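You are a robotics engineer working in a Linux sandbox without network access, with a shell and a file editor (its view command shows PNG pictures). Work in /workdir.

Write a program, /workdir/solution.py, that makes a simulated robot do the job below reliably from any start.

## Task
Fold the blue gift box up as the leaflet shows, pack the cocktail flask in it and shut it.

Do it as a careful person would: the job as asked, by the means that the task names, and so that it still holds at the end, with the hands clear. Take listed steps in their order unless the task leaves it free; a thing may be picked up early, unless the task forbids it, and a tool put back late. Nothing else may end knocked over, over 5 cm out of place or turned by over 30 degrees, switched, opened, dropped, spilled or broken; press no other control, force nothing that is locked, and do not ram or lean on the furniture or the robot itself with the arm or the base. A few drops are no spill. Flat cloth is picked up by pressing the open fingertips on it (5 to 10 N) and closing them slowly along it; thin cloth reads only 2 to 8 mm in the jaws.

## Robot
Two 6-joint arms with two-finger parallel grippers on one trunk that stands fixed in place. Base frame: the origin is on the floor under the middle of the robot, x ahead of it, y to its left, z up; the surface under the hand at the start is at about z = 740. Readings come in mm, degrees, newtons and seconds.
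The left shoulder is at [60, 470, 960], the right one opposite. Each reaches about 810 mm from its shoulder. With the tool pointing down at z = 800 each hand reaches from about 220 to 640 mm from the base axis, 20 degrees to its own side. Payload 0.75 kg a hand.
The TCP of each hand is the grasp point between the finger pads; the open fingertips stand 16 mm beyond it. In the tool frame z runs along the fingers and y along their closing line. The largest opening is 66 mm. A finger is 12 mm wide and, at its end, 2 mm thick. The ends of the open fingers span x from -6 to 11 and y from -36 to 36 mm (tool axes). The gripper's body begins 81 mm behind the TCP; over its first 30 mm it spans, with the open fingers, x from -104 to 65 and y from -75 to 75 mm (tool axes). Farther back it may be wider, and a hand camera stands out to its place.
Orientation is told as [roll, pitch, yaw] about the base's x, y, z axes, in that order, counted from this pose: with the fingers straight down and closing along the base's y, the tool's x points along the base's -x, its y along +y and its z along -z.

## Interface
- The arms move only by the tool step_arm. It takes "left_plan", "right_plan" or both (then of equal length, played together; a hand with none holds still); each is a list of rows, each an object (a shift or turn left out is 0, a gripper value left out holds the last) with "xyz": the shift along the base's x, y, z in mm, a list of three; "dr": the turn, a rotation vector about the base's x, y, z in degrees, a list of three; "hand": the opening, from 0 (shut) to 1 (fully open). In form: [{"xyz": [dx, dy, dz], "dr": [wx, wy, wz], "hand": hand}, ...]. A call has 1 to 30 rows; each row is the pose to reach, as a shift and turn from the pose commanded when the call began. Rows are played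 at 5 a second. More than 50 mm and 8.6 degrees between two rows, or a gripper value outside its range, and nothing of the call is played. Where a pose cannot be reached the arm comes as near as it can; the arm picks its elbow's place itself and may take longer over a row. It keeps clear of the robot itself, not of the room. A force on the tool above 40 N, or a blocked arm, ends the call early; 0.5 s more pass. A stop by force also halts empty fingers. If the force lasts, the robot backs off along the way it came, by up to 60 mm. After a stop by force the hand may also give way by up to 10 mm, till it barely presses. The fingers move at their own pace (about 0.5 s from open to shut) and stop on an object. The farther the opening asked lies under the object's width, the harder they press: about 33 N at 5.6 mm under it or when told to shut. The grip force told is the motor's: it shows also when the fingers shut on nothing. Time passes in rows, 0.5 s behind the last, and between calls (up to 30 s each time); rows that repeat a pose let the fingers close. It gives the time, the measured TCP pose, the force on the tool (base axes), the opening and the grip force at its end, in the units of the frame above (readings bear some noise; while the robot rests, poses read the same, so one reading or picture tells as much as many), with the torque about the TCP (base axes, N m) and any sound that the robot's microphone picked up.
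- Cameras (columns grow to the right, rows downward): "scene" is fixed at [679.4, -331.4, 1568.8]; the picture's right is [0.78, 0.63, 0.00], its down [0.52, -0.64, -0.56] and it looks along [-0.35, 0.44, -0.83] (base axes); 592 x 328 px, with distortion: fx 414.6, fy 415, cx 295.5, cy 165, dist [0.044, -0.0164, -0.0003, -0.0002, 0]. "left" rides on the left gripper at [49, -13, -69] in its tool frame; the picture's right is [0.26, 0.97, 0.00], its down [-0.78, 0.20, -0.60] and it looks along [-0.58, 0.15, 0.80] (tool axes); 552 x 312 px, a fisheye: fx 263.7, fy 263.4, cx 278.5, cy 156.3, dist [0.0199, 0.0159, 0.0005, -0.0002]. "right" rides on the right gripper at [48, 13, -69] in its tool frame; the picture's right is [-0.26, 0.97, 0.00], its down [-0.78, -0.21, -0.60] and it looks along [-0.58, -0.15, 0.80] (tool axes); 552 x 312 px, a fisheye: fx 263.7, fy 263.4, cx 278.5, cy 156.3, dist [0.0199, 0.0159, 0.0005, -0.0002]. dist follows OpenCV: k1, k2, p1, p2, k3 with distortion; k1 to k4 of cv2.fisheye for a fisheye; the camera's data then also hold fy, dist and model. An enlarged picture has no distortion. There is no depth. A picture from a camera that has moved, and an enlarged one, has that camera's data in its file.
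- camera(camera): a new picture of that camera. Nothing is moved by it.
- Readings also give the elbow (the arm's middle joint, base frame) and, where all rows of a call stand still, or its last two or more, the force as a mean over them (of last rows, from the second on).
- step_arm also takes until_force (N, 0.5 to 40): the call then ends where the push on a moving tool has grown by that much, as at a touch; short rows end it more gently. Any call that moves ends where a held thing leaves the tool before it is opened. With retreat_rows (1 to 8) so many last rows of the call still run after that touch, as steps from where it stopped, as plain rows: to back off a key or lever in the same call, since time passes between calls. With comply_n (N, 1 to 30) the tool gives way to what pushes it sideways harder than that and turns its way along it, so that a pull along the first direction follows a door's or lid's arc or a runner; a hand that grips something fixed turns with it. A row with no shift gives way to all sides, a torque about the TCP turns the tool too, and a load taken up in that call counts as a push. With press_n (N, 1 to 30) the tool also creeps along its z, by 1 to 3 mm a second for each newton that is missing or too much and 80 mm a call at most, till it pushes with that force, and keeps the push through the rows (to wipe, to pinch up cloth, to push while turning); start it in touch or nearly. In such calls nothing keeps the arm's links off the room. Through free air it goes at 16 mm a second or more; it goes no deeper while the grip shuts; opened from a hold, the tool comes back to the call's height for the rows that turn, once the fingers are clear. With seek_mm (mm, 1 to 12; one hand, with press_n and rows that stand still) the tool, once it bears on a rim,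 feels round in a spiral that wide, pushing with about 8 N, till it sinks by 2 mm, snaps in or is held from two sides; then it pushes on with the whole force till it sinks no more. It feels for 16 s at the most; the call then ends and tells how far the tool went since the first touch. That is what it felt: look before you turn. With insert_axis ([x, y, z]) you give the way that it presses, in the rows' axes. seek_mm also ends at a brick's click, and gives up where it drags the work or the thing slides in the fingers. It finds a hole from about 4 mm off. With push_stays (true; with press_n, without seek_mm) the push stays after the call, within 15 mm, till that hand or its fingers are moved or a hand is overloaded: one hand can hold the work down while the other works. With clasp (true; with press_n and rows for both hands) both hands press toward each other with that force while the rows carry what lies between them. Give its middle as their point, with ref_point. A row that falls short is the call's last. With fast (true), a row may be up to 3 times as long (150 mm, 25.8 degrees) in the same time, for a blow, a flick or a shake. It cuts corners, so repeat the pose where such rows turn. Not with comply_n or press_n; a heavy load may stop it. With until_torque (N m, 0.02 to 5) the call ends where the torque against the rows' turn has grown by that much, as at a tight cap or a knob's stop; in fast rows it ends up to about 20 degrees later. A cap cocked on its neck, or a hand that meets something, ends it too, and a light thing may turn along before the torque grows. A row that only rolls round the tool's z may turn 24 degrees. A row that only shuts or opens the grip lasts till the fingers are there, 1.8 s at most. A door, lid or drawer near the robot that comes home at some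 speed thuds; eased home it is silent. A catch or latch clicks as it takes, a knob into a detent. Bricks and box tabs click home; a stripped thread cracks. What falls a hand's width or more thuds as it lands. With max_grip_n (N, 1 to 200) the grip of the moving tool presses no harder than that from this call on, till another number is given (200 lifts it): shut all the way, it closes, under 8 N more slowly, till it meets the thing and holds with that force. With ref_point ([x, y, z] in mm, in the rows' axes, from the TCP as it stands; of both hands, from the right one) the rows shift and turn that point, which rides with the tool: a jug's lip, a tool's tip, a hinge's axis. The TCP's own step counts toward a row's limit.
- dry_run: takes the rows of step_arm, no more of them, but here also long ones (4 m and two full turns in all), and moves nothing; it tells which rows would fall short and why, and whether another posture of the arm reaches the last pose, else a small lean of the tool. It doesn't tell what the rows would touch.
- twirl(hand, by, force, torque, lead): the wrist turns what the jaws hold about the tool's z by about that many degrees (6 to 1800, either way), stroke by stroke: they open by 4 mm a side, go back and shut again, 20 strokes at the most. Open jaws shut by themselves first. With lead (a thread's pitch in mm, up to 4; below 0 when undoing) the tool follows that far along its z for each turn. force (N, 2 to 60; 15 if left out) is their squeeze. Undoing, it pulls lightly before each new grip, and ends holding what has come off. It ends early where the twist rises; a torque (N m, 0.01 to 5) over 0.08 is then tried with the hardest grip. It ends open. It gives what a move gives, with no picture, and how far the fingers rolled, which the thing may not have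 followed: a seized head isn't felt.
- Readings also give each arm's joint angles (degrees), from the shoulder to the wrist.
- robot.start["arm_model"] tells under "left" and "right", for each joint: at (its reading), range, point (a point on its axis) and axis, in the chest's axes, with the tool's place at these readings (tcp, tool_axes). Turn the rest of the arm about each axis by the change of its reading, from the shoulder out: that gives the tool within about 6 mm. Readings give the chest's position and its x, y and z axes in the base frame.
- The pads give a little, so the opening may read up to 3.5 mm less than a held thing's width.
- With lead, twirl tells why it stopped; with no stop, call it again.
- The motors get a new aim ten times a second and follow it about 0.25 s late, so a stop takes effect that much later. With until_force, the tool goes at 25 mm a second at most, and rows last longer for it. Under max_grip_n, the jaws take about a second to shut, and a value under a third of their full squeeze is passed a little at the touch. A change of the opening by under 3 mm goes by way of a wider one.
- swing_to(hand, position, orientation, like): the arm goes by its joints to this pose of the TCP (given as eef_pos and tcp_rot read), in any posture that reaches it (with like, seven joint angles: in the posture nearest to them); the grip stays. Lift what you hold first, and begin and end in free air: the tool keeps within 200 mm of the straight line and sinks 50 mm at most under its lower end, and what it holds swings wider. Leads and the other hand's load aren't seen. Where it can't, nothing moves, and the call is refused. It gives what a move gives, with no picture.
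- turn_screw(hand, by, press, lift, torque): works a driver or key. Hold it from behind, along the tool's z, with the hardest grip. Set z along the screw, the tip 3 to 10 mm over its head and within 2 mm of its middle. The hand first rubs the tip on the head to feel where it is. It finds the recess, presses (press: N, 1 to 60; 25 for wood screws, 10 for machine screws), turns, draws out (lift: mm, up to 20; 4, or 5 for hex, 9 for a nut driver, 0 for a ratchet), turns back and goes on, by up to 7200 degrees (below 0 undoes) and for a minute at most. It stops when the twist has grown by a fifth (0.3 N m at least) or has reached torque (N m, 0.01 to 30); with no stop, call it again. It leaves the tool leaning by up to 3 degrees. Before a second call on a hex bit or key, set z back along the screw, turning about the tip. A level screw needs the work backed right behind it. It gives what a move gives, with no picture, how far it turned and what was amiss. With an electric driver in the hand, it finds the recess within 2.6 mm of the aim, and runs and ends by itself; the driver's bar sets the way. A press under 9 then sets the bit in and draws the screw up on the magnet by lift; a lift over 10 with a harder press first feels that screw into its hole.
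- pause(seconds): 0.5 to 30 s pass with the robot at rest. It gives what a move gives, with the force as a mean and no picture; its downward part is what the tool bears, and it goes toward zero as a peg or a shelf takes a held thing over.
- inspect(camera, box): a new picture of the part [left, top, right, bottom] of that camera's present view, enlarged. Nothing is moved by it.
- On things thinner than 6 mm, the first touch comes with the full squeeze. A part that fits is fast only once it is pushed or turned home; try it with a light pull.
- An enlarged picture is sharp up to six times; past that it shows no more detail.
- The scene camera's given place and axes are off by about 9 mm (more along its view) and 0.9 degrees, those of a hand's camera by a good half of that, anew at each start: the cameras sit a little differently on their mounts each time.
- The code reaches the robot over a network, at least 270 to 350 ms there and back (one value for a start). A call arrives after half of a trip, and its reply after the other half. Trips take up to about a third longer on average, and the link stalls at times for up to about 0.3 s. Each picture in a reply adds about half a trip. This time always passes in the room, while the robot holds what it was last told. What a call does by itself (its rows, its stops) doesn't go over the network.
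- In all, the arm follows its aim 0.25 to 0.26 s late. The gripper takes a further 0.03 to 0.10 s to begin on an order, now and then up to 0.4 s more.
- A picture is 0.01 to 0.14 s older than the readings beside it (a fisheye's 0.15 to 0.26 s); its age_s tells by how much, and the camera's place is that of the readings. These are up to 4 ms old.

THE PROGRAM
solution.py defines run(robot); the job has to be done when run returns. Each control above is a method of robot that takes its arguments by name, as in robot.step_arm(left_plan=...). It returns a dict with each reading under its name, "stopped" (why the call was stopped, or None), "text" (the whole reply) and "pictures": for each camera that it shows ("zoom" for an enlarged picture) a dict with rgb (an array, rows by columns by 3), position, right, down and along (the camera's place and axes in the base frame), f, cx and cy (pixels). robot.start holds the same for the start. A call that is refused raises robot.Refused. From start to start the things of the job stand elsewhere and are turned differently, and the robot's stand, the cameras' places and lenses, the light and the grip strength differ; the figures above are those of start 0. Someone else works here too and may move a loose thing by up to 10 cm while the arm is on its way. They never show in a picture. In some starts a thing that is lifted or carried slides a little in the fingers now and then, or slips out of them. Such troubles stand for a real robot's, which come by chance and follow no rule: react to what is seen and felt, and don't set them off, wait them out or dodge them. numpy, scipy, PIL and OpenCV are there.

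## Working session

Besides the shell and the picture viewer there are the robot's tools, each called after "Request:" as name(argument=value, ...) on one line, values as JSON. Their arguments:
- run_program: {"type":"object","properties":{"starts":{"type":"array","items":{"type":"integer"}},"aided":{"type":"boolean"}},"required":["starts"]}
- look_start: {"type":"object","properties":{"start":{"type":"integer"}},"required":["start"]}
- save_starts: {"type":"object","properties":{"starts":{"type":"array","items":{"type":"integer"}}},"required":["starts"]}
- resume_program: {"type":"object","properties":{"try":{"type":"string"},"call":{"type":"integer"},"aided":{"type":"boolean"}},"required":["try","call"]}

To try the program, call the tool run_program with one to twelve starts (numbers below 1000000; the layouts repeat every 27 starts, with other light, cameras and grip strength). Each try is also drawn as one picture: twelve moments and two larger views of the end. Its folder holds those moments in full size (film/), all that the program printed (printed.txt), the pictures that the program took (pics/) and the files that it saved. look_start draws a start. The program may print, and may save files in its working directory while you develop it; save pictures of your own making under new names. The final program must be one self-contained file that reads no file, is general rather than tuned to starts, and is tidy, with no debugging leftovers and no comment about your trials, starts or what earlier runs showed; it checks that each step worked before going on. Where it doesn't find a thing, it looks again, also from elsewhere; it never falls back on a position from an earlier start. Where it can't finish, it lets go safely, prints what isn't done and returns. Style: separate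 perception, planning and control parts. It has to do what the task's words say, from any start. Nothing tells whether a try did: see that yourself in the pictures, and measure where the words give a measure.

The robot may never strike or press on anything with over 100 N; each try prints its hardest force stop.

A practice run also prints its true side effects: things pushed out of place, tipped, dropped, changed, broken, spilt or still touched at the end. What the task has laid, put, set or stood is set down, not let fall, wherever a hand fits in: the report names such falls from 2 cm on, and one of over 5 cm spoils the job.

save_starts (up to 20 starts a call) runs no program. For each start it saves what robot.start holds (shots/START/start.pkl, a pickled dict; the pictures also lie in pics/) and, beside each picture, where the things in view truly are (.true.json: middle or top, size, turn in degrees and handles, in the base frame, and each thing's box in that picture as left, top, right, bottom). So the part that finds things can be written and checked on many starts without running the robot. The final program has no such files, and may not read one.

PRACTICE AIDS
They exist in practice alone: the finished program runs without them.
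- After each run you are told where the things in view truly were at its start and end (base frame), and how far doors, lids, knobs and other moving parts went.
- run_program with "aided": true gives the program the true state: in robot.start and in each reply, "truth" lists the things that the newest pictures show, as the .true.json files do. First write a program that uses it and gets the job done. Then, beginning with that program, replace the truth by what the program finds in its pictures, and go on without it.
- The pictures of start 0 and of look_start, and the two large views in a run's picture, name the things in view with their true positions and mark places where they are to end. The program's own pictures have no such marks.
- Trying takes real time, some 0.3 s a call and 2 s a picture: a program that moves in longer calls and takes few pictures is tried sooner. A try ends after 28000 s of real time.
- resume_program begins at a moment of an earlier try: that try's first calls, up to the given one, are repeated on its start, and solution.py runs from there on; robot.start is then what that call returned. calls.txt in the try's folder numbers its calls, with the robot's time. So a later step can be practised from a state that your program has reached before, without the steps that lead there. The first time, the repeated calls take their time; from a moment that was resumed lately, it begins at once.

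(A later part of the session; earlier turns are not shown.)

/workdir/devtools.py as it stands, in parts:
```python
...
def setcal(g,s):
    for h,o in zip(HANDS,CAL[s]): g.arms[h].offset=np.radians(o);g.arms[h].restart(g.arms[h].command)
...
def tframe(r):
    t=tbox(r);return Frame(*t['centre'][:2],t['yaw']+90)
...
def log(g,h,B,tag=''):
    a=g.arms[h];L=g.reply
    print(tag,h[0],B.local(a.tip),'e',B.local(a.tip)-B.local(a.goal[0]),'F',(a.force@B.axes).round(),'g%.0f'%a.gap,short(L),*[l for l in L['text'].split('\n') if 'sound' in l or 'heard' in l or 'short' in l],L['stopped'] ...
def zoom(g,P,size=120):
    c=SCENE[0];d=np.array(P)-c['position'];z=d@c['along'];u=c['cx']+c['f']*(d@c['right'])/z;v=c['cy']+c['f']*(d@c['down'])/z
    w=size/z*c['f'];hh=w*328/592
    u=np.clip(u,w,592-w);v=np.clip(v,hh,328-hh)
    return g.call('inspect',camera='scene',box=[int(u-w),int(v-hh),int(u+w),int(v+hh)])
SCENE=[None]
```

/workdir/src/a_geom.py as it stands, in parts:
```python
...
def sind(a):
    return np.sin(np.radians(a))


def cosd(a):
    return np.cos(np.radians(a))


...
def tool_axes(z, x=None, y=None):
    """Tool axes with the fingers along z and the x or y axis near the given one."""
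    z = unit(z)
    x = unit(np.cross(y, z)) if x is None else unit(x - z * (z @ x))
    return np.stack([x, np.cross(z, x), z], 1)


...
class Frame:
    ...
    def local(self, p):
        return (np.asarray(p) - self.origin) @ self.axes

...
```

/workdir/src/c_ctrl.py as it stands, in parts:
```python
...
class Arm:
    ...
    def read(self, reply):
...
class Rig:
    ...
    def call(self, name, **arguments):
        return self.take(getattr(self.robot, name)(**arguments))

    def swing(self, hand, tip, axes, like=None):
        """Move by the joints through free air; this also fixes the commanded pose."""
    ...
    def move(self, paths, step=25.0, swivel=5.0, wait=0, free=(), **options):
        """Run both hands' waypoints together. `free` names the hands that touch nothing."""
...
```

Request:
run_program(starts=[25], aided=true)

```text
start 25: the program ran to its end; ended at 67 s after 29 calls; force stops 0; side effects: w box is still touched; picture: runs/010_start25/film.png
truly, at the start (base frame, mm): blue gift box middle [365.0, 58.0, 741.0], turned -31.0 degrees; cocktail flask middle [637.0, 93.0, 752.0], turned -133.0 degrees; blue gift box inside top [367.0, 61.0, 743.0], turned -31.0 degrees; blue gift box left lid wing middle [363.0, 238.0, 741.0], turned to 0.0 degrees (shut 90.0, open 0.0); blue gift box lid middle [444.0, 188.0, 741.0], turned to -0.0 degrees (shut 90.0, open 0.0); blue gift box tuck flap middle [482.0, 249.0, 741.0], turned to -0.0 degrees (shut 90.0, open 0.0); blue gift box left back ear middle [313.0, 178.0, 741.0], turned to 0.0 degrees (shut 90.0, open 0.0); blue gift box back wall middle [405.0, 124.0, 741.0], turned to -0.0 degrees (shut 90.0, open 0.0); blue gift box right front ear middle [417.0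, -62.0, 741.0], turned to -0.0 degrees (shut 90.0, open 0.0); blue gift box front wall middle [325.0, -8.0, 741.0], turned to 0.0 degrees (shut 90.0, open 0.0); leaflet middle [544.0, 420.0, 873.0], turned -36.0 degrees; blue gift box right lid wing middle [526.0, 139.0, 741.0], turned to 0.0 degrees (shut 90.0, open 0.0); blue gift box left outer wall middle [268.0, 117.0, 741.0], turned to -0.0 degrees (shut 90.0, open 0.0); blue gift box left wall top middle [243.0, 132.0, 741.0], turned to -0.0 degrees (shut 90.0, open 0.0); blue gift box right outer wall middle [463.0, -1.0, 741.0], turned to -0.0 degrees (shut 90.0, open 0.0); blue gift box right back ear middle [496.0, 67.0, 741.0], turned to 0.0 degrees (shut 90.0, open 0.0)
truly, at the end (base frame, mm): blue gift box middle [369.0, 55.0, 741.0], turned -30.0 degrees; cocktail flask middle [637.0, 93.0, 752.0], turned -133.0 degrees; blue gift box inside top [371.0, 59.0, 743.0], turned -30.0 degrees; blue gift box left back ear middle [315.0, 175.0, 742.0], turned to 0.1 degrees (shut 90.0, open 0.0); blue gift box back wall middle [408.0, 122.0, 741.0], turned to 0.0 degrees (shut 90.0, open 0.0); blue gift box front wall middle [330.0, -11.0, 742.0], turned to -0.0 degrees (shut 90.0, open 0.0); blue gift box left outer wall middle [271.0, 113.0, 742.0], turned to 0.1 degrees (shut 90.0, open 0.0); blue gift box right front ear middle [423.0, -64.0, 742.0], turned to -0.0 degrees (shut 90.0, open 0.0); blue gift box left wall top middle [246.0, 127.0, 742.0], turned to -0.0 degrees (shut 90.0, open 0.0); blue gift box left lid wing middle [365.0, 236.0, 742.0], turned to 0.0 degrees (shut 90.0, open 0.0); blue gift box left inner wall middle [222.0, 142.0, 742.0], turned to -0.0 degrees (shut 90.0, open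 0.0); blue gift box lid middle [446.0, 187.0, 742.0], turned to -0.0 degrees (shut 90.0, open 0.0); blue gift box left front ear middle [239.0, 44.0, 742.0], turned to 0.0 degrees (shut 90.0, open 0.0); blue gift box right outer wall middle [468.0, -3.0, 742.0], turned to 0.0 degrees (shut 90.0, open 0.0); blue gift box right wall top middle [492.0, -17.0, 742.0], turned to -0.0 degrees (shut 90.0, open 0.0); blue gift box right back ear middle [500.0, 66.0, 742.0], turned to -0.0 degrees (shut 90.0, open 0.0)
truly, parts that move: blue gift box left lid wing turns from 90 (shut) to 0 (open) degrees: 0 at the start, 0 to 0 on the way, 0 at the end; blue gift box lid turns from 90 (shut) to 0 (open) degrees: -0 at the start, -0 to -0 on the way, -0 at the end; blue gift box tuck flap turns from 90 (shut) to 0 (open) degrees: -0 at the start, -0 to -0 on the way, -0 at the end; blue gift box left back ear turns from 90 (shut) to 0 (open) degrees: 0 at the start, 0 to 0.1 on the way, 0.1 at the end; blue gift box back wall turns from 90 (shut) to 0 (open) degrees: -0 at the start, -0 to -0 on the way, 0 at the end; blue gift box right front ear turns from 90 (shut) to 0 (open) degrees: -0 at the start, -0 to -0 on the way, -0 at the end; blue gift box front wall turns from 90 (shut) to 0 (open) degrees: 0 at the start, 0 to 0 on the way, -0 at the end; blue gift box right lid wing turns from 90 (shut) to 0 (open) degrees: 0 at the start, 0 to 0 on the way, 0 at the end
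 l [37.2 56.1  2.9] e [ 2.2  1.1 -0.1] F [ 3. 13. 20.] g0  box 366 57 741 h59 t0 
 r [-113.5  -43.     0.9] e [-1.5 -3.   0.9] F [-12.   1.  18.] g0  box 366 57 741 h59 t0 
 r [-109.9  -42.7    0.8] e [-1.9 -2.7 -0. ] F [-12.  -1.   9.] g0  box 366 57 741 h59 t0 
 r [-105.4  -42.6    1. ] e [-1.4 -2.6  0.1] F [-11.  -0.   9.] g0  box 366 57 741 h59 t0 
 r [-102.6  -42.5    0.8] e [-1.6 -2.5 -0.1] F [-6. -1.  4.] g0  box 366 57 741 h59 t0 
 r [-101.   -42.4    0.7] e [-3.  -2.4 -0.2] F [-14.  -1.  11.] g0  box 366 57 741 h59 t0 
 r [-99.8 -41.6   1.4] e [-1.4 -1.6 -2.2] F [-0. -2. -6.] g0  box 368 57 741 h60 t0 
 r [-97.6 -42.1   6.3] e [ 0.7 -2.1  0.2] F [ 2. -0. -6.] g0  box 368 57 741 h60 t0 
 r [-96.5 -41.3  10.3] e [ 1.3 -1.3  0.8] F [ 4. -1. -6.] g0  box 368 57 741 h60 t0 
 r [-96.5 -40.7  13.5] e [ 0.4 -0.7 -0.3] F [ 3. -2. -5.] g0  box 368 57 741 h60 t0 
 r [-96.2 -40.9  17.5] e [-0.6 -0.9 -0.5] F [ 2. -1. -4.] g0  box 368 57 741 h60 t0 
 r [-88.4 -39.7  21.6] e [-0.6  0.3 -0.3] F [-5. -1.  4.] g0  box 368 56 741 h60 t0 
 r [-80.9 -39.5  31.1] e [0.3 0.5 0.5] F [ 2. -0. -5.] g0  box 368 56 741 h60 t0 
 r [-72.2 -39.2  37.2] e [ 0.3  0.8 -0.1] F [-6.  2.  4.] g0  box 368 56 741 h60 t0 
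 r [-55.1 -39.6  36.3] e [-0.1  0.4  1.4] F [-8.  1.  3.] g0  box 368 56 741 h60 t0 
 r [-100.3  -40.5   35.3] e [-0.3 -0.5  0.4] F [ 7. -1. -7.] g0  box 368 56 741 h60 t0 
 r [-41.6 -38.4  36.1] e [0.4 1.6 1.3] F [-8. -0.  3.] g0  box 369 56 741 h60 t0 
 r [-100.1  -39.9   34.2] e [-0.1  0.1 -0.7] F [ 8. -1. -6.] g0  box 369 56 741 h60 t0 
 r [-29.2 -38.3  36.3] e [0.8 1.7 1.4] F [-8.  1.  2.] g0  box 369 56 741 h60 t0 
 r [-100.5  -39.9   34.9] e [-0.5  0.1  0.1] F [ 8. -0. -6.] g0  box 369 56 741 h60 t0 
 r [-19.6 -37.8  36.4] e [0.4 2.2 1.5] F [-9.  0.  3.] g0  box 369 55 741 h60 t0 
 r [-99.7 -39.6  35. ] e [0.3 0.4 0.1] F [ 7. -1. -6.] g0  box 369 55 741 h60 t0 
 r [-100.4  -41.2   36.3] e [-0.4 -1.2  1.4] F [ 5. -0. -5.] g0  box 369 55 741 h60 t0
```

```bash
cd /workdir && ls && cat solution.py && cat devtools.py && cat dev.py && ls runs/010_start25 runs/010_start25/pics
```

```text
__pycache__
dev.py
devtools.py
kin0.py
lib0.py
pics
runs
shots
solution.py
src
start0
tmp
vis0.py
exec(open('/workdir/dev.py').read())
def run(robot):
    g=Rig(robot);setcal(g,25);B=tframe(robot.start);SCENE[0]=robot.start['pictures']['scene'];L,R='left','right'
    RL=tool_axes(B.dir(-.5,-.3,-1),x=vec(-1,0,0));a=35
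    RR=tool_axes(B.dir(sind(a),0,-cosd(a)),x=B.dir(0,1,0))
    g.swing(L,B(35,55,90),RL);g.swing(R,B(-112,-40,90),RR)
    g.move({L:Way(B(35,55,15),gap=0),R:Way(B(-112,-40,15),gap=0)},free=HANDS)
    g.move({L:Way(B(35,55,3),push=[0,0,-10]),R:Way(B(-112,-40,0),push=[0,0,-6])},step=3);log(g,L,B);log(g,R,B)
    z0=B.local(g.arms[R].tip)[2]
    zoom(g,B(-50,0,20),170)
    for x in(-108,-104,-101,-98):
        g.move({R:Way(B(x,-40,z0),push=[0,0,-1])},step=3);log(g,R,B)
    zoom(g,B(-80,-40,10),70)
    for t in(3,6,10,15,20):
        g.move({R:Way(B(-51.5-47*cosd(t),-40,z0+50*sind(t)))},step=3);log(g,R,B)
    zoom(g,B(-80,-40,10),70)
    for t in(30,45,60):
        g.move({R:Way(B(-51.5-42*cosd(t),-40,z0+42*sind(t)))},step=3);log(g,R,B)
    for x in(-55,-42,-30,-20):
        g.move({R:Way(B(x,-40,z0+34))},step=3);log(g,R,B)
        g.move({R:Way(B(-100,-40,z0+34))},step=10);log(g,R,B)
    g.call('pause',seconds=10);log(g,R,B)
    zoom(g,B(-50,0,20),170)
CAL={25:([-0.33,0.92,-0.94,3.01,2.11,-2.1],[-0.95,-0.3,0.15,3.73,-0.64,3.24]),9:([1.22,-0.17,0.11,-4.5,-0.7,2.25],[-1.37,-0.16,-0.67,3.49,2.33,-0.33]),21:([0.62,0.06,0.02,-1.69,0.17,3.87],[0.77,0.01,-0.09,-1.29,-0.48,2.37])}
def setcal(g,s):
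    for h,o in zip(HANDS,CAL[s]): g.arms[h].offset=np.radians(o);g.arms[h].restart(g.arms[h].command)
def tangles(r): return {t['name'][14:]:t['now'] for t in r.get('truth',[]) if 'now' in t}
def tbox(r):
    for t in r.get('truth',[]):
        if t['name']=='blue gift box': return t
def tframe(r):
    t=tbox(r);return Frame(*t['centre'][:2],t['yaw']+90)
def short(r):
    t=tbox(r)
    return ' '.join(''.join(w[0] for w in k.split())+'=%.0f'%v for k,v in sorted(tangles(r).items()) if abs(v)>1)+(' box %.0f %.0f %.0f h%.0f t%.0f'%(*t['centre'],t['yaw']+90,t['tilt']) if t else '')
def log(g,h,B,tag=''):
    a=g.arms[h];L=g.reply
    print(tag,h[0],B.local(a.tip),'e',B.local(a.tip)-B.local(a.goal[0]),'F',(a.force@B.axes).round(),'g%.0f'%a.gap,short(L),*[l for l in L['text'].split('\n') if 'sound' in l or 'heard' in l or 'short' in l],L['stopped'] or '')
def zoom(g,P,size=120):
    c=SCENE[0];d=np.array(P)-c['position'];z=d@c['along'];u=c['cx']+c['f']*(d@c['right'])/z;v=c['cy']+c['f']*(d@c['down'])/z
    w=size/z*c['f'];hh=w*328/592
    u=np.clip(u,w,592-w);v=np.clip(v,hh,328-hh)
    return g.call('inspect',camera='scene',box=[int(u-w),int(v-hh),int(u+w),int(v+hh)])
SCENE=[None]
import sys,pickle,glob
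for _f in sorted(glob.glob('/workdir/src/*.py')): exec(compile(open(_f).read(),_f,'exec'))
np.set_printoptions(suppress=True,precision=1,linewidth=200)
exec(compile(open('/workdir/devtools.py').read(),'/workdir/devtools.py','exec'))
runs/010_start25:
calls.txt
film
film.png
pics
printed.txt
solution.py

runs/010_start25/pics:
000_left.json
000_left.png
000_right.json
000_right.png
000_scene.json
000_scene.png
006_zoom.json
006_zoom.png
012_zoom.json
012_zoom.png
019_zoom.json
019_zoom.png
038_zoom.json
038_zoom.png
```

```bash
cd /workdir && cat src/a_geom.py src/c_ctrl.py
```

```text
import numpy as np
import cv2
from scipy.ndimage import map_coordinates
from scipy.optimize import least_squares
from scipy.spatial.transform import Rotation

# ----------------------------------------------------------------------------
# Geometry and kinematics (mm; angles in degrees unless they are joint angles)
# ----------------------------------------------------------------------------
HANDS = ("left", "right")
SIDE = {"left": 1, "right": -1}
TABLE_Z = 740.0
TIP = 16.0
MAX_GAP = 66.0
TOOL_DOWN = np.diag([-1.0, 1.0, -1.0])
FLANGE = np.array([[0.0, 0, 1], [0, 1, 0], [-1, 0, 0]])
JOINT_MIN = np.radians([-175, -104, 2, -175, -105, -175])
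JOINT_MAX = np.radians([175, 70, 178, 175, 126, 175])
UPPER_ARM, FOREARM, HAND_LENGTH = (59.55, 0.0, 300.0), 300.0, 199.8 + TIP


def vec(*values):
    return np.array(values, float)


def unit(v):
    v = np.asarray(v, float)
    return v / (np.linalg.norm(v) + 1e-12)


def sind(a):
    return np.sin(np.radians(a))


def cosd(a):
    return np.cos(np.radians(a))


def wrap(a):
    return (a + 180.0) % 360.0 - 180.0


def turn(rotvec):
    return cv2.Rodrigues(np.radians(np.asarray(rotvec, float)))[0]


def turn_of(matrix):
    return Rotation.from_matrix(matrix).as_rotvec(degrees=True)


def rot_x(a):
    c, s = np.cos(a), np.sin(a)
    return np.array([[1, 0, 0], [0, c, -s], [0, s, c]])


def rot_y(a):
    c, s = np.cos(a), np.sin(a)
    return np.array([[c, 0, s], [0, 1, 0], [-s, 0, c]])


def rot_z(a):
    c, s = np.cos(a), np.sin(a)
    return np.array([[c, -s, 0], [s, c, 0], [0, 0, 1]])


def from_rpy(rpy):
    return Rotation.from_euler("xyz", rpy, degrees=True).as_matrix() @ TOOL_DOWN


def to_rpy(axes):
    return Rotation.from_matrix(axes @ TOOL_DOWN).as_euler("xyz", degrees=True)


def tool_axes(z, x=None, y=None):
    """Tool axes with the fingers along z and the x or y axis near the given one."""
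    z = unit(z)
    x = unit(np.cross(y, z)) if x is None else unit(x - z * (z @ x))
    return np.stack([x, np.cross(z, x), z], 1)


def shoulder_of(hand):
    return vec(60.0, 470.0 * SIDE[hand], 960.0)


def chain(hand, q):
    """Elbow, wrist, fingertip, tool axes and the six joint axes."""
    waist = rot_z(q[0])
    upper = waist @ rot_y(q[1])
    fore = upper @ rot_y(q[2] - np.pi / 2)
    pitched = fore @ rot_x(q[3]) @ rot_y(q[4])
    axes = pitched @ rot_x(q[5]) @ FLANGE
    elbow = shoulder_of(hand) + upper @ UPPER_ARM
    wrist = elbow + FOREARM * fore[:, 0]
    joints = np.array([waist[:, 2], upper[:, 1], fore[:, 1], fore[:, 0], pitched[:, 1], pitched[:, 0]])
    return elbow, wrist, wrist + HAND_LENGTH * axes[:, 2], axes, joints


def forward(hand, q):
    """Pose of the point midway between the fingertips."""
    return chain(hand, q)[2:4]


def jacobian(hand, q):
    elbow, wrist, tip, _, joints = chain(hand, q)
    origins = np.array([shoulder_of(hand)] * 2 + [elbow] + [wrist] * 3)
    return np.vstack([np.cross(joints, tip - origins).T, joints.T])


def inverse(hand, tip, axes, near):
    """Joint angles (elbow up) for a fingertip pose, nearest to `near`; None if out of reach."""
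    d = tip - HAND_LENGTH * axes[:, 2] - shoulder_of(hand)
    upper, span = np.linalg.norm(UPPER_ARM), np.linalg.norm(d)
    if not 60.0 < span < upper + FOREARM - 0.5:
        return None
    kink = np.arctan2(UPPER_ARM[0], UPPER_ARM[2])
    q0 = np.arctan2(d[1], d[0])
    q1 = (np.arctan2(np.hypot(d[0], d[1]), d[2]) - kink
          - np.arccos((upper ** 2 + span ** 2 - FOREARM ** 2) / (2 * upper * span)))
    q2 = np.pi + kink - np.arccos((upper ** 2 + FOREARM ** 2 - span ** 2) / (2 * upper * FOREARM))
    m = (rot_z(q0) @ rot_y(q1 + q2 - np.pi / 2)).T @ axes @ FLANGE.T
    options = []
    for s in (1, -1):
        q = vec(q0, q1, q2, np.arctan2(s * m[1, 0], -s * m[2, 0]),
                s * np.arccos(np.clip(m[0, 0], -1, 1)), np.arctan2(s * m[0, 1], s * m[0, 2]))
        options.append(near + (q - near + np.pi) % (2 * np.pi) - np.pi)
    return min(options, key=lambda q: np.abs(q - near).sum())


class Frame:
    """A frame lying on the table: x, y and heading."""

    def __init__(self, x, y, heading):
        self.origin = vec(x, y, TABLE_Z)
        self.heading = float(heading)
        self.axes = rot_z(np.radians(heading))

    def __call__(self, *p):
        return self.origin + self.dir(*p)

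    def dir(self, *p):
        return (np.asarray(p[0], float) if len(p) == 1 else vec(*p)) @ self.axes.T

    def local(self, p):
        return (np.asarray(p) - self.origin) @ self.axes

    def params(self):
        return vec(self.origin[0], self.origin[1], self.heading)


# ----------------------------------------------------------------------------
# Control: arms that follow true fingertip poses in spite of offsets and friction
# ----------------------------------------------------------------------------
FRICTION = np.radians([0.16, 0.78, 0.39, 0.18, 0.18, 0.2])
STIFFNESS = 1000.0 * vec(260, 265, 227, 25, 60, 12)
SAG = np.radians([0.0, -2.25, -1.65, -9.0, -4.0, 0.0]) / 1000.0
ROWS_PER_CALL = 30


class Trouble(Exception):
    """A step did not work."""


class Way:
    """A waypoint: true fingertip pose, finger gap (mm) and the force (N) to push with."""

    def __init__(self, tip=None, axes=None, gap=None, push=None):
        self.tip, self.axes, self.gap, self.push = tip, axes, gap, push


class Arm:
    def __init__(self, hand):
        self.hand = hand
        self.offset = np.zeros(6)
        self.bias = np.zeros(6)
        self.slip = np.zeros(6)
        self.push = np.zeros(3)
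        self.q = self.gap = self.command = self.goal = self.q_goal = self.q_command = None

    def read(self, reply):
        q = np.radians(np.delete(reply[self.hand + "_joint angles"], 2))
        q[[0, 3, 5]] *= -SIDE[self.hand]
        axes = from_rpy(reply[self.hand + "_tcp_rot"])
        self.read_pose = np.asarray(reply[self.hand + "_eef_pos"]) + TIP * axes[:, 2], axes
        tip, model_axes = forward(self.hand, q)
        weight = vec(1, 1, 1, 60, 60, 60)
        error = np.r_[self.read_pose[0] - TIP * axes[:, 2] - tip + TIP * model_axes[:, 2],
                      np.radians(turn_of(axes @ model_axes.T))] * weight
        jac = jacobian(self.hand, q) * weight[:, None]
        self.q = q + np.linalg.solve(jac.T @ jac + 60.0 ** 2 * np.eye(6), jac.T @ error)
        self.gap = reply[self.hand + "_finger_gap"]
        self.force = np.asarray(reply[self.hand + "_ft_force"])

    @property
    def pose(self):
        return forward(self.hand, self.q + self.offset)

    @property
    def tip(self):
        return self.pose[0]

    def restart(self, command=None):
        """Forget the goal, after the robot has set the commanded pose itself."""
        self.command = command or self.read_pose
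        self.q_command = inverse(self.hand, *self.command, self.q)
        self.goal, self.q_goal = self.pose, self.q.copy()
        self.push = np.zeros(3)
        self.slip = np.clip((self.q_command - self.q - self.sag(self.q)) / FRICTION, -1, 1)

    def sag(self, q):
        jac = jacobian(self.hand, q)
        centre = -125.0 * forward(self.hand, q)[1][:, 2]
        return -SAG * (jac[2] + np.cross(jac[3:].T, centre)[:, 2]) + self.bias

    def joints_for(self, tip, axes, near):
        q = inverse(self.hand, tip, axes, near + self.offset)
        if q is None or np.any(q - self.offset < JOINT_MIN) or np.any(q - self.offset > JOINT_MAX):
            raise Trouble("the %s arm cannot reach %s" % (self.hand, np.round(tip)))
        return q - self.offset

    def commands(self, rows):
        """Joint commands for rows of (tip, axes, gap, push), led by friction, sag and load."""
        out, last, slip = [], self.q, self.slip
        for tip, axes, gap, push in rows:
            q = self.joints_for(tip, axes, last)
            load = jacobian(self.hand, q)[:3].T @ push / STIFFNESS
            slip = np.clip(slip + (q - last) / (0.08 * FRICTION), -1, 1)
            out.append((q + self.sag(q) + load + slip * FRICTION, q, slip, gap))
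            last = q
        return out

    def learn(self, q_before):
        """Update the joint bias from a move through free air."""
        lead = self.q_command - self.q - self.sag(self.q)
        moved = (self.q - q_before) * self.slip > np.radians(0.12)
        rest = lead - np.clip(lead, -FRICTION, FRICTION)
        self.bias += np.where(moved, 0.6 * (lead - self.slip * FRICTION), 0.8 * rest)

    def load(self):
        """Joint torques (N mm) beyond friction that the arm exerts."""
        lead = self.q_command - self.q - self.sag(self.q)
        return (lead - np.clip(lead, -FRICTION, FRICTION)) * STIFFNESS


class Rig:
    """Both arms and the link to the robot."""

    def __init__(self, robot):
        self.robot = robot
        self.arms = {hand: Arm(hand) for hand in HANDS}
        self.sounds = []
        self.take(robot.start)
        for arm in self.arms.values():
            arm.restart()

    def take(self, reply):
        self.reply = reply
        if "left_eef_pos" in reply:
            for arm in self.arms.values():
                arm.read(reply)
        return reply

    def call(self, name, **arguments):
        return self.take(getattr(self.robot, name)(**arguments))

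    def swing(self, hand, tip, axes, like=None):
        """Move by the joints through free air; this also fixes the commanded pose."""
        arm = self.arms[hand]
        q = arm.joints_for(tip, axes, arm.q if like is None else like)
        command = forward(hand, q + arm.sag(q))
        angles = np.degrees(q)
        angles[[0, 3, 5]] *= -SIDE[hand]
        self.call("swing_to", hand=hand, position=(command[0] - TIP * command[1][:, 2]).tolist(),
                  orientation=to_rpy(command[1]).tolist(), like=np.insert(angles, 2, 0.0).tolist())
        arm.restart(command)

    def rows_for(self, paths, step, swivel):
        rows = {hand: [] for hand in paths}
        state = {hand: (*self.arms[hand].goal, None, self.arms[hand].push) for hand in paths}
        for i in range(max(len(path) for path in paths.values())):
            legs, count = {}, 1
            for hand, path in paths.items():
                way, (tip, axes, gap, push) = path[min(i, len(path) - 1)], state[hand]
                state[hand] = (tip if way.tip is None else np.asarray(way.tip, float),
                               axes if way.axes is None else way.axes, way.gap,
                               np.zeros(3) if way.push is None else np.asarray(way.push, float))
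                shift, spin = state[hand][0] - tip, turn_of(state[hand][1] @ axes.T)
                legs[hand] = tip, axes, push, shift, spin
                count = max(count, int(np.ceil(np.linalg.norm(shift) / step - 0.01)),
                            int(np.ceil(np.linalg.norm(spin) / swivel - 0.01)))
            for hand, (tip, axes, push, shift, spin) in legs.items():
                for f in np.arange(1, count + 1) / count:
                    rows[hand].append((tip + f * shift, turn(f * spin) @ axes, state[hand][2],
                                       push + f * (state[hand][3] - push)))
        return rows

    def move(self, paths, step=25.0, swivel=5.0, wait=0, free=(), **options):
        """Run both hands' waypoints together. `free` names the hands that touch nothing."""
        paths = {h: p if isinstance(p, list) else [p] for h, p in paths.items()}
        rows = self.rows_for(paths, step, swivel)
        rows = {hand: r + r[-1:] * wait for hand, r in rows.items()}
        for first in range(0, len(next(iter(rows.values()))), ROWS_PER_CALL):
            plans, ends = {}, {}
            for hand, part in rows.items():
                arm, part = self.arms[hand], part[first:first + ROWS_PER_CALL]
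                commands = arm.commands(part)
                plans[hand + "_plan"] = [self.row(arm, q, gap) for q, _, _, gap in commands]
                ends[hand] = part[-1], commands[-1], commands[-2][1] if len(part) > 1 else arm.q
            reply = self.call("step_arm", **plans, **options)
            if reply["stopped"]:
                for hand in rows:
                    self.arms[hand].restart()
                return False
            for hand, (row, (q_command, q, slip, _), q_before) in ends.items():
                arm = self.arms[hand]
                arm.goal, arm.push = row[:2], row[3]
                arm.q_command, arm.q_goal, arm.slip = q_command, q, slip
                arm.command = forward(hand, q_command)
                if hand in free:
                    arm.learn(q_before)
        return True

    @staticmethod
    def row(arm, q, gap):
        tip, axes = forward(arm.hand, q)
        shift = tip - TIP * axes[:, 2] - arm.command[0] + TIP * arm.command[1][:, 2]
        row = {"xyz": shift.tolist(), "dr": turn_of(axes @ arm.command[1].T).tolist()}
        if gap is not None:
            row["hand"] = float(np.clip(gap / MAX_GAP, 0, 1))
        return row
```

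```bash
cd /workdir && cat runs/010_start25/printed.txt | cut -c1-200 | head -60; cat tmp/grid.py; python3 tmp/grid.py tmp/g.png 2 1 runs/010_start25/pics/0{06,12,19,38}_zoom.png
```

```text
 l [37.2 56.1  2.9] e [ 2.2  1.1 -0.1] F [ 3. 13. 20.] g0  box 366 57 741 h59 t0 
 r [-113.5  -43.     0.9] e [-1.5 -3.   0.9] F [-12.   1.  18.] g0  box 366 57 741 h59 t0 
 r [-109.9  -42.7    0.8] e [-1.9 -2.7 -0. ] F [-12.  -1.   9.] g0  box 366 57 741 h59 t0 
 r [-105.4  -42.6    1. ] e [-1.4 -2.6  0.1] F [-11.  -0.   9.] g0  box 366 57 741 h59 t0 
 r [-102.6  -42.5    0.8] e [-1.6 -2.5 -0.1] F [-6. -1.  4.] g0  box 366 57 741 h59 t0 
 r [-101.   -42.4    0.7] e [-3.  -2.4 -0.2] F [-14.  -1.  11.] g0  box 366 57 741 h59 t0 
 r [-99.8 -41.6   1.4] e [-1.4 -1.6 -2.2] F [-0. -2. -6.] g0  box 368 57 741 h60 t0 
 r [-97.6 -42.1   6.3] e [ 0.7 -2.1  0.2] F [ 2. -0. -6.] g0  box 368 57 741 h60 t0 
 r [-96.5 -41.3  10.3] e [ 1.3 -1.3  0.8] F [ 4. -1. -6.] g0  box 368 57 741 h60 t0 
 r [-96.5 -40.7  13.5] e [ 0.4 -0.7 -0.3] F [ 3. -2. -5.] g0  box 368 57 741 h60 t0 
 r [-96.2 -40.9  17.5] e [-0.6 -0.9 -0.5] F [ 2. -1. -4.] g0  box 368 57 741 h60 t0 
 r [-88.4 -39.7  21.6] e [-0.6  0.3 -0.3] F [-5. -1.  4.] g0  box 368 56 741 h60 t0 
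 r [-80.9 -39.5  31.1] e [0.3 0.5 0.5] F [ 2. -0. -5.] g0  box 368 56 741 h60 t0 
 r [-72.2 -39.2  37.2] e [ 0.3  0.8 -0.1] F [-6.  2.  4.] g0  box 368 56 741 h60 t0 
 r [-55.1 -39.6  36.3] e [-0.1  0.4  1.4] F [-8.  1.  3.] g0  box 368 56 741 h60 t0 
 r [-100.3  -40.5   35.3] e [-0.3 -0.5  0.4] F [ 7. -1. -7.] g0  box 368 56 741 h60 t0 
 r [-41.6 -38.4  36.1] e [0.4 1.6 1.3] F [-8. -0.  3.] g0  box 369 56 741 h60 t0 
 r [-100.1  -39.9   34.2] e [-0.1  0.1 -0.7] F [ 8. -1. -6.] g0  box 369 56 741 h60 t0 
 r [-29.2 -38.3  36.3] e [0.8 1.7 1.4] F [-8.  1.  2.] g0  box 369 56 741 h60 t0 
 r [-100.5  -39.9   34.9] e [-0.5  0.1  0.1] F [ 8. -0. -6.] g0  box 369 56 741 h60 t0 
 r [-19.6 -37.8  36.4] e [0.4 2.2 1.5] F [-9.  0.  3.] g0  box 369 55 741 h60 t0 
 r [-99.7 -39.6  35. ] e [0.3 0.4 0.1] F [ 7. -1. -6.] g0  box 369 55 741 h60 t0 
 r [-100.4  -41.2   36.3] e [-0.4 -1.2  1.4] F [ 5. -0. -5.] g0  box 369 55 741 h60 t0 
import sys,cv2,numpy as np,os
# usage: grid.py out ncol scale files...
out=sys.argv[1];nc=int(sys.argv[2]);sc=float(sys.argv[3]);fs=sys.argv[4:]
ims=[]
for f in fs:
    im=cv2.imread(f)
    im=cv2.resize(im,(int(592*sc),int(328*sc)),interpolation=cv2.INTER_CUBIC if sc>1 else cv2.INTER_AREA)
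    g=np.percentile(im,98)
    im=np.clip((im/ max(g,1))**0.8*250,0,255).astype(np.uint8)
    cv2.putText(im,os.path.basename(f)[:-4],(3,14),0,0.5,(0,255,255),1)
    ims.append(im)
while len(ims)%nc: ims.append(ims[0]*0)
cv2.imwrite(out,np.vstack([np.hstack(ims[i:i+nc]) for i in range(0,len(ims),nc)]))
```

View /workdir/tmp/g.png

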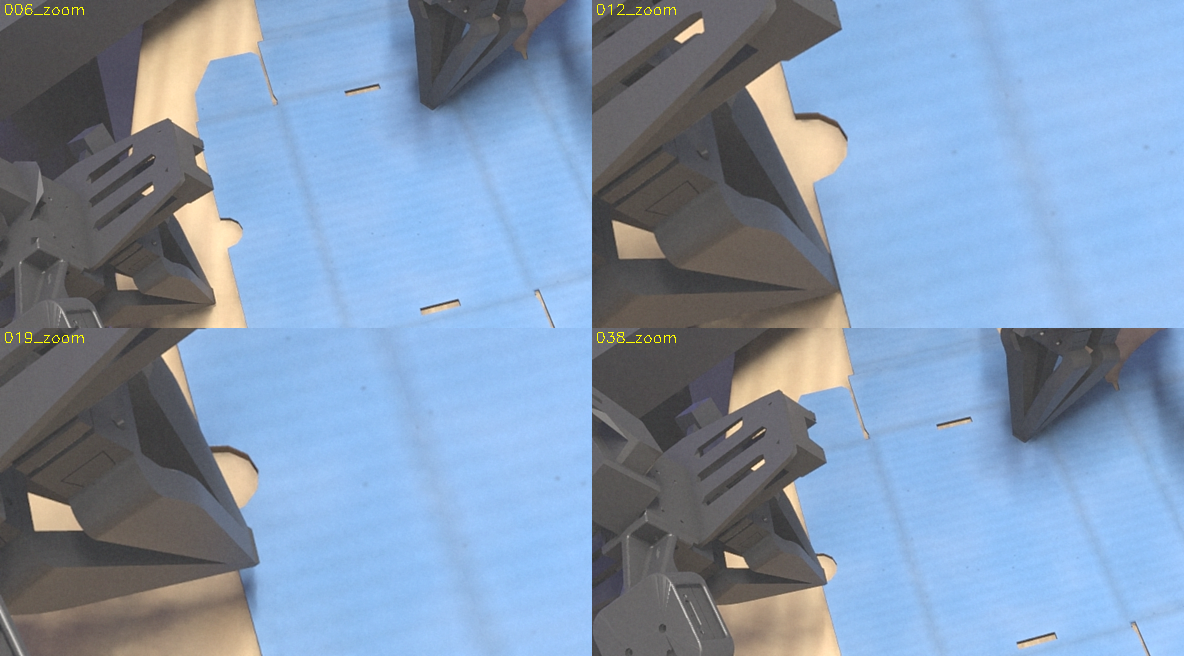

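View /workdir/start0/pics/000_scene.png

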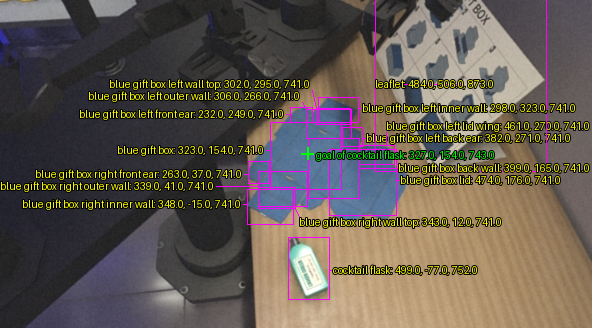

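```bash
cd /workdir && cat > solution.py <<'EOF'
exec(open('/workdir/dev.py').read())
def run(robot):
    g=Rig(robot);setcal(g,25);B=tframe(robot.start);SCENE[0]=robot.start['pictures']['scene'];L,R='left','right'
    RL=tool_axes(B.dir(-.5,-.3,-1),x=vec(-1,0,0));a=15
    RR=tool_axes(B.dir(sind(a),0,-cosd(a)),x=B.dir(0,1,0))
    o=RR[:,1]*np.sign(RR[:,1]@B.dir(1,0,0))*33
    def W(x,z,**k): return Way(B(x,-40,z)+o,**k)
    def lg(t=''):
        print(t,'finger',B.local(g.arms[R].tip-o),end=' ');log(g,R,B)
    g.swing(L,B(35,55,90),RL);g.swing(R,B(-112,-40,90)+o,RR)
    g.move({L:Way(B(35,55,15),gap=0),R:W(-112,15)},free=HANDS)
    g.move({L:Way(B(35,55,2),push=[0,0,-10]),R:W(-112,0,push=[0,0,-3])},step=3);log(g,L,B);lg()
    z0=B.local(g.arms[R].tip-o)[2]
    for x in(-106,-102,-99,-96):
        g.move({R:W(x,z0,push=[0,0,-1])},step=3);lg()
    zoom(g,B(-80,-40,10),70)
    for t in(3,6,10,15,20):
        g.move({R:W(-51.5-44*cosd(t),z0+50*sind(t))},step=3);lg(t)
    zoom(g,B(-80,-40,10),70)
    for t in(30,45,60):
        g.move({R:W(-51.5-42*cosd(t),z0+42*sind(t))},step=3);lg(t)
    for x in(-55,-42,-30,-20):
        g.move({R:W(x,z0+34)},step=3);lg()
        g.move({R:W(-85,z0+34)},step=10);lg()
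    g.call('pause',seconds=10);lg()
    zoom(g,B(-50,0,20),170)
EOF
```

```text
(no output)
```

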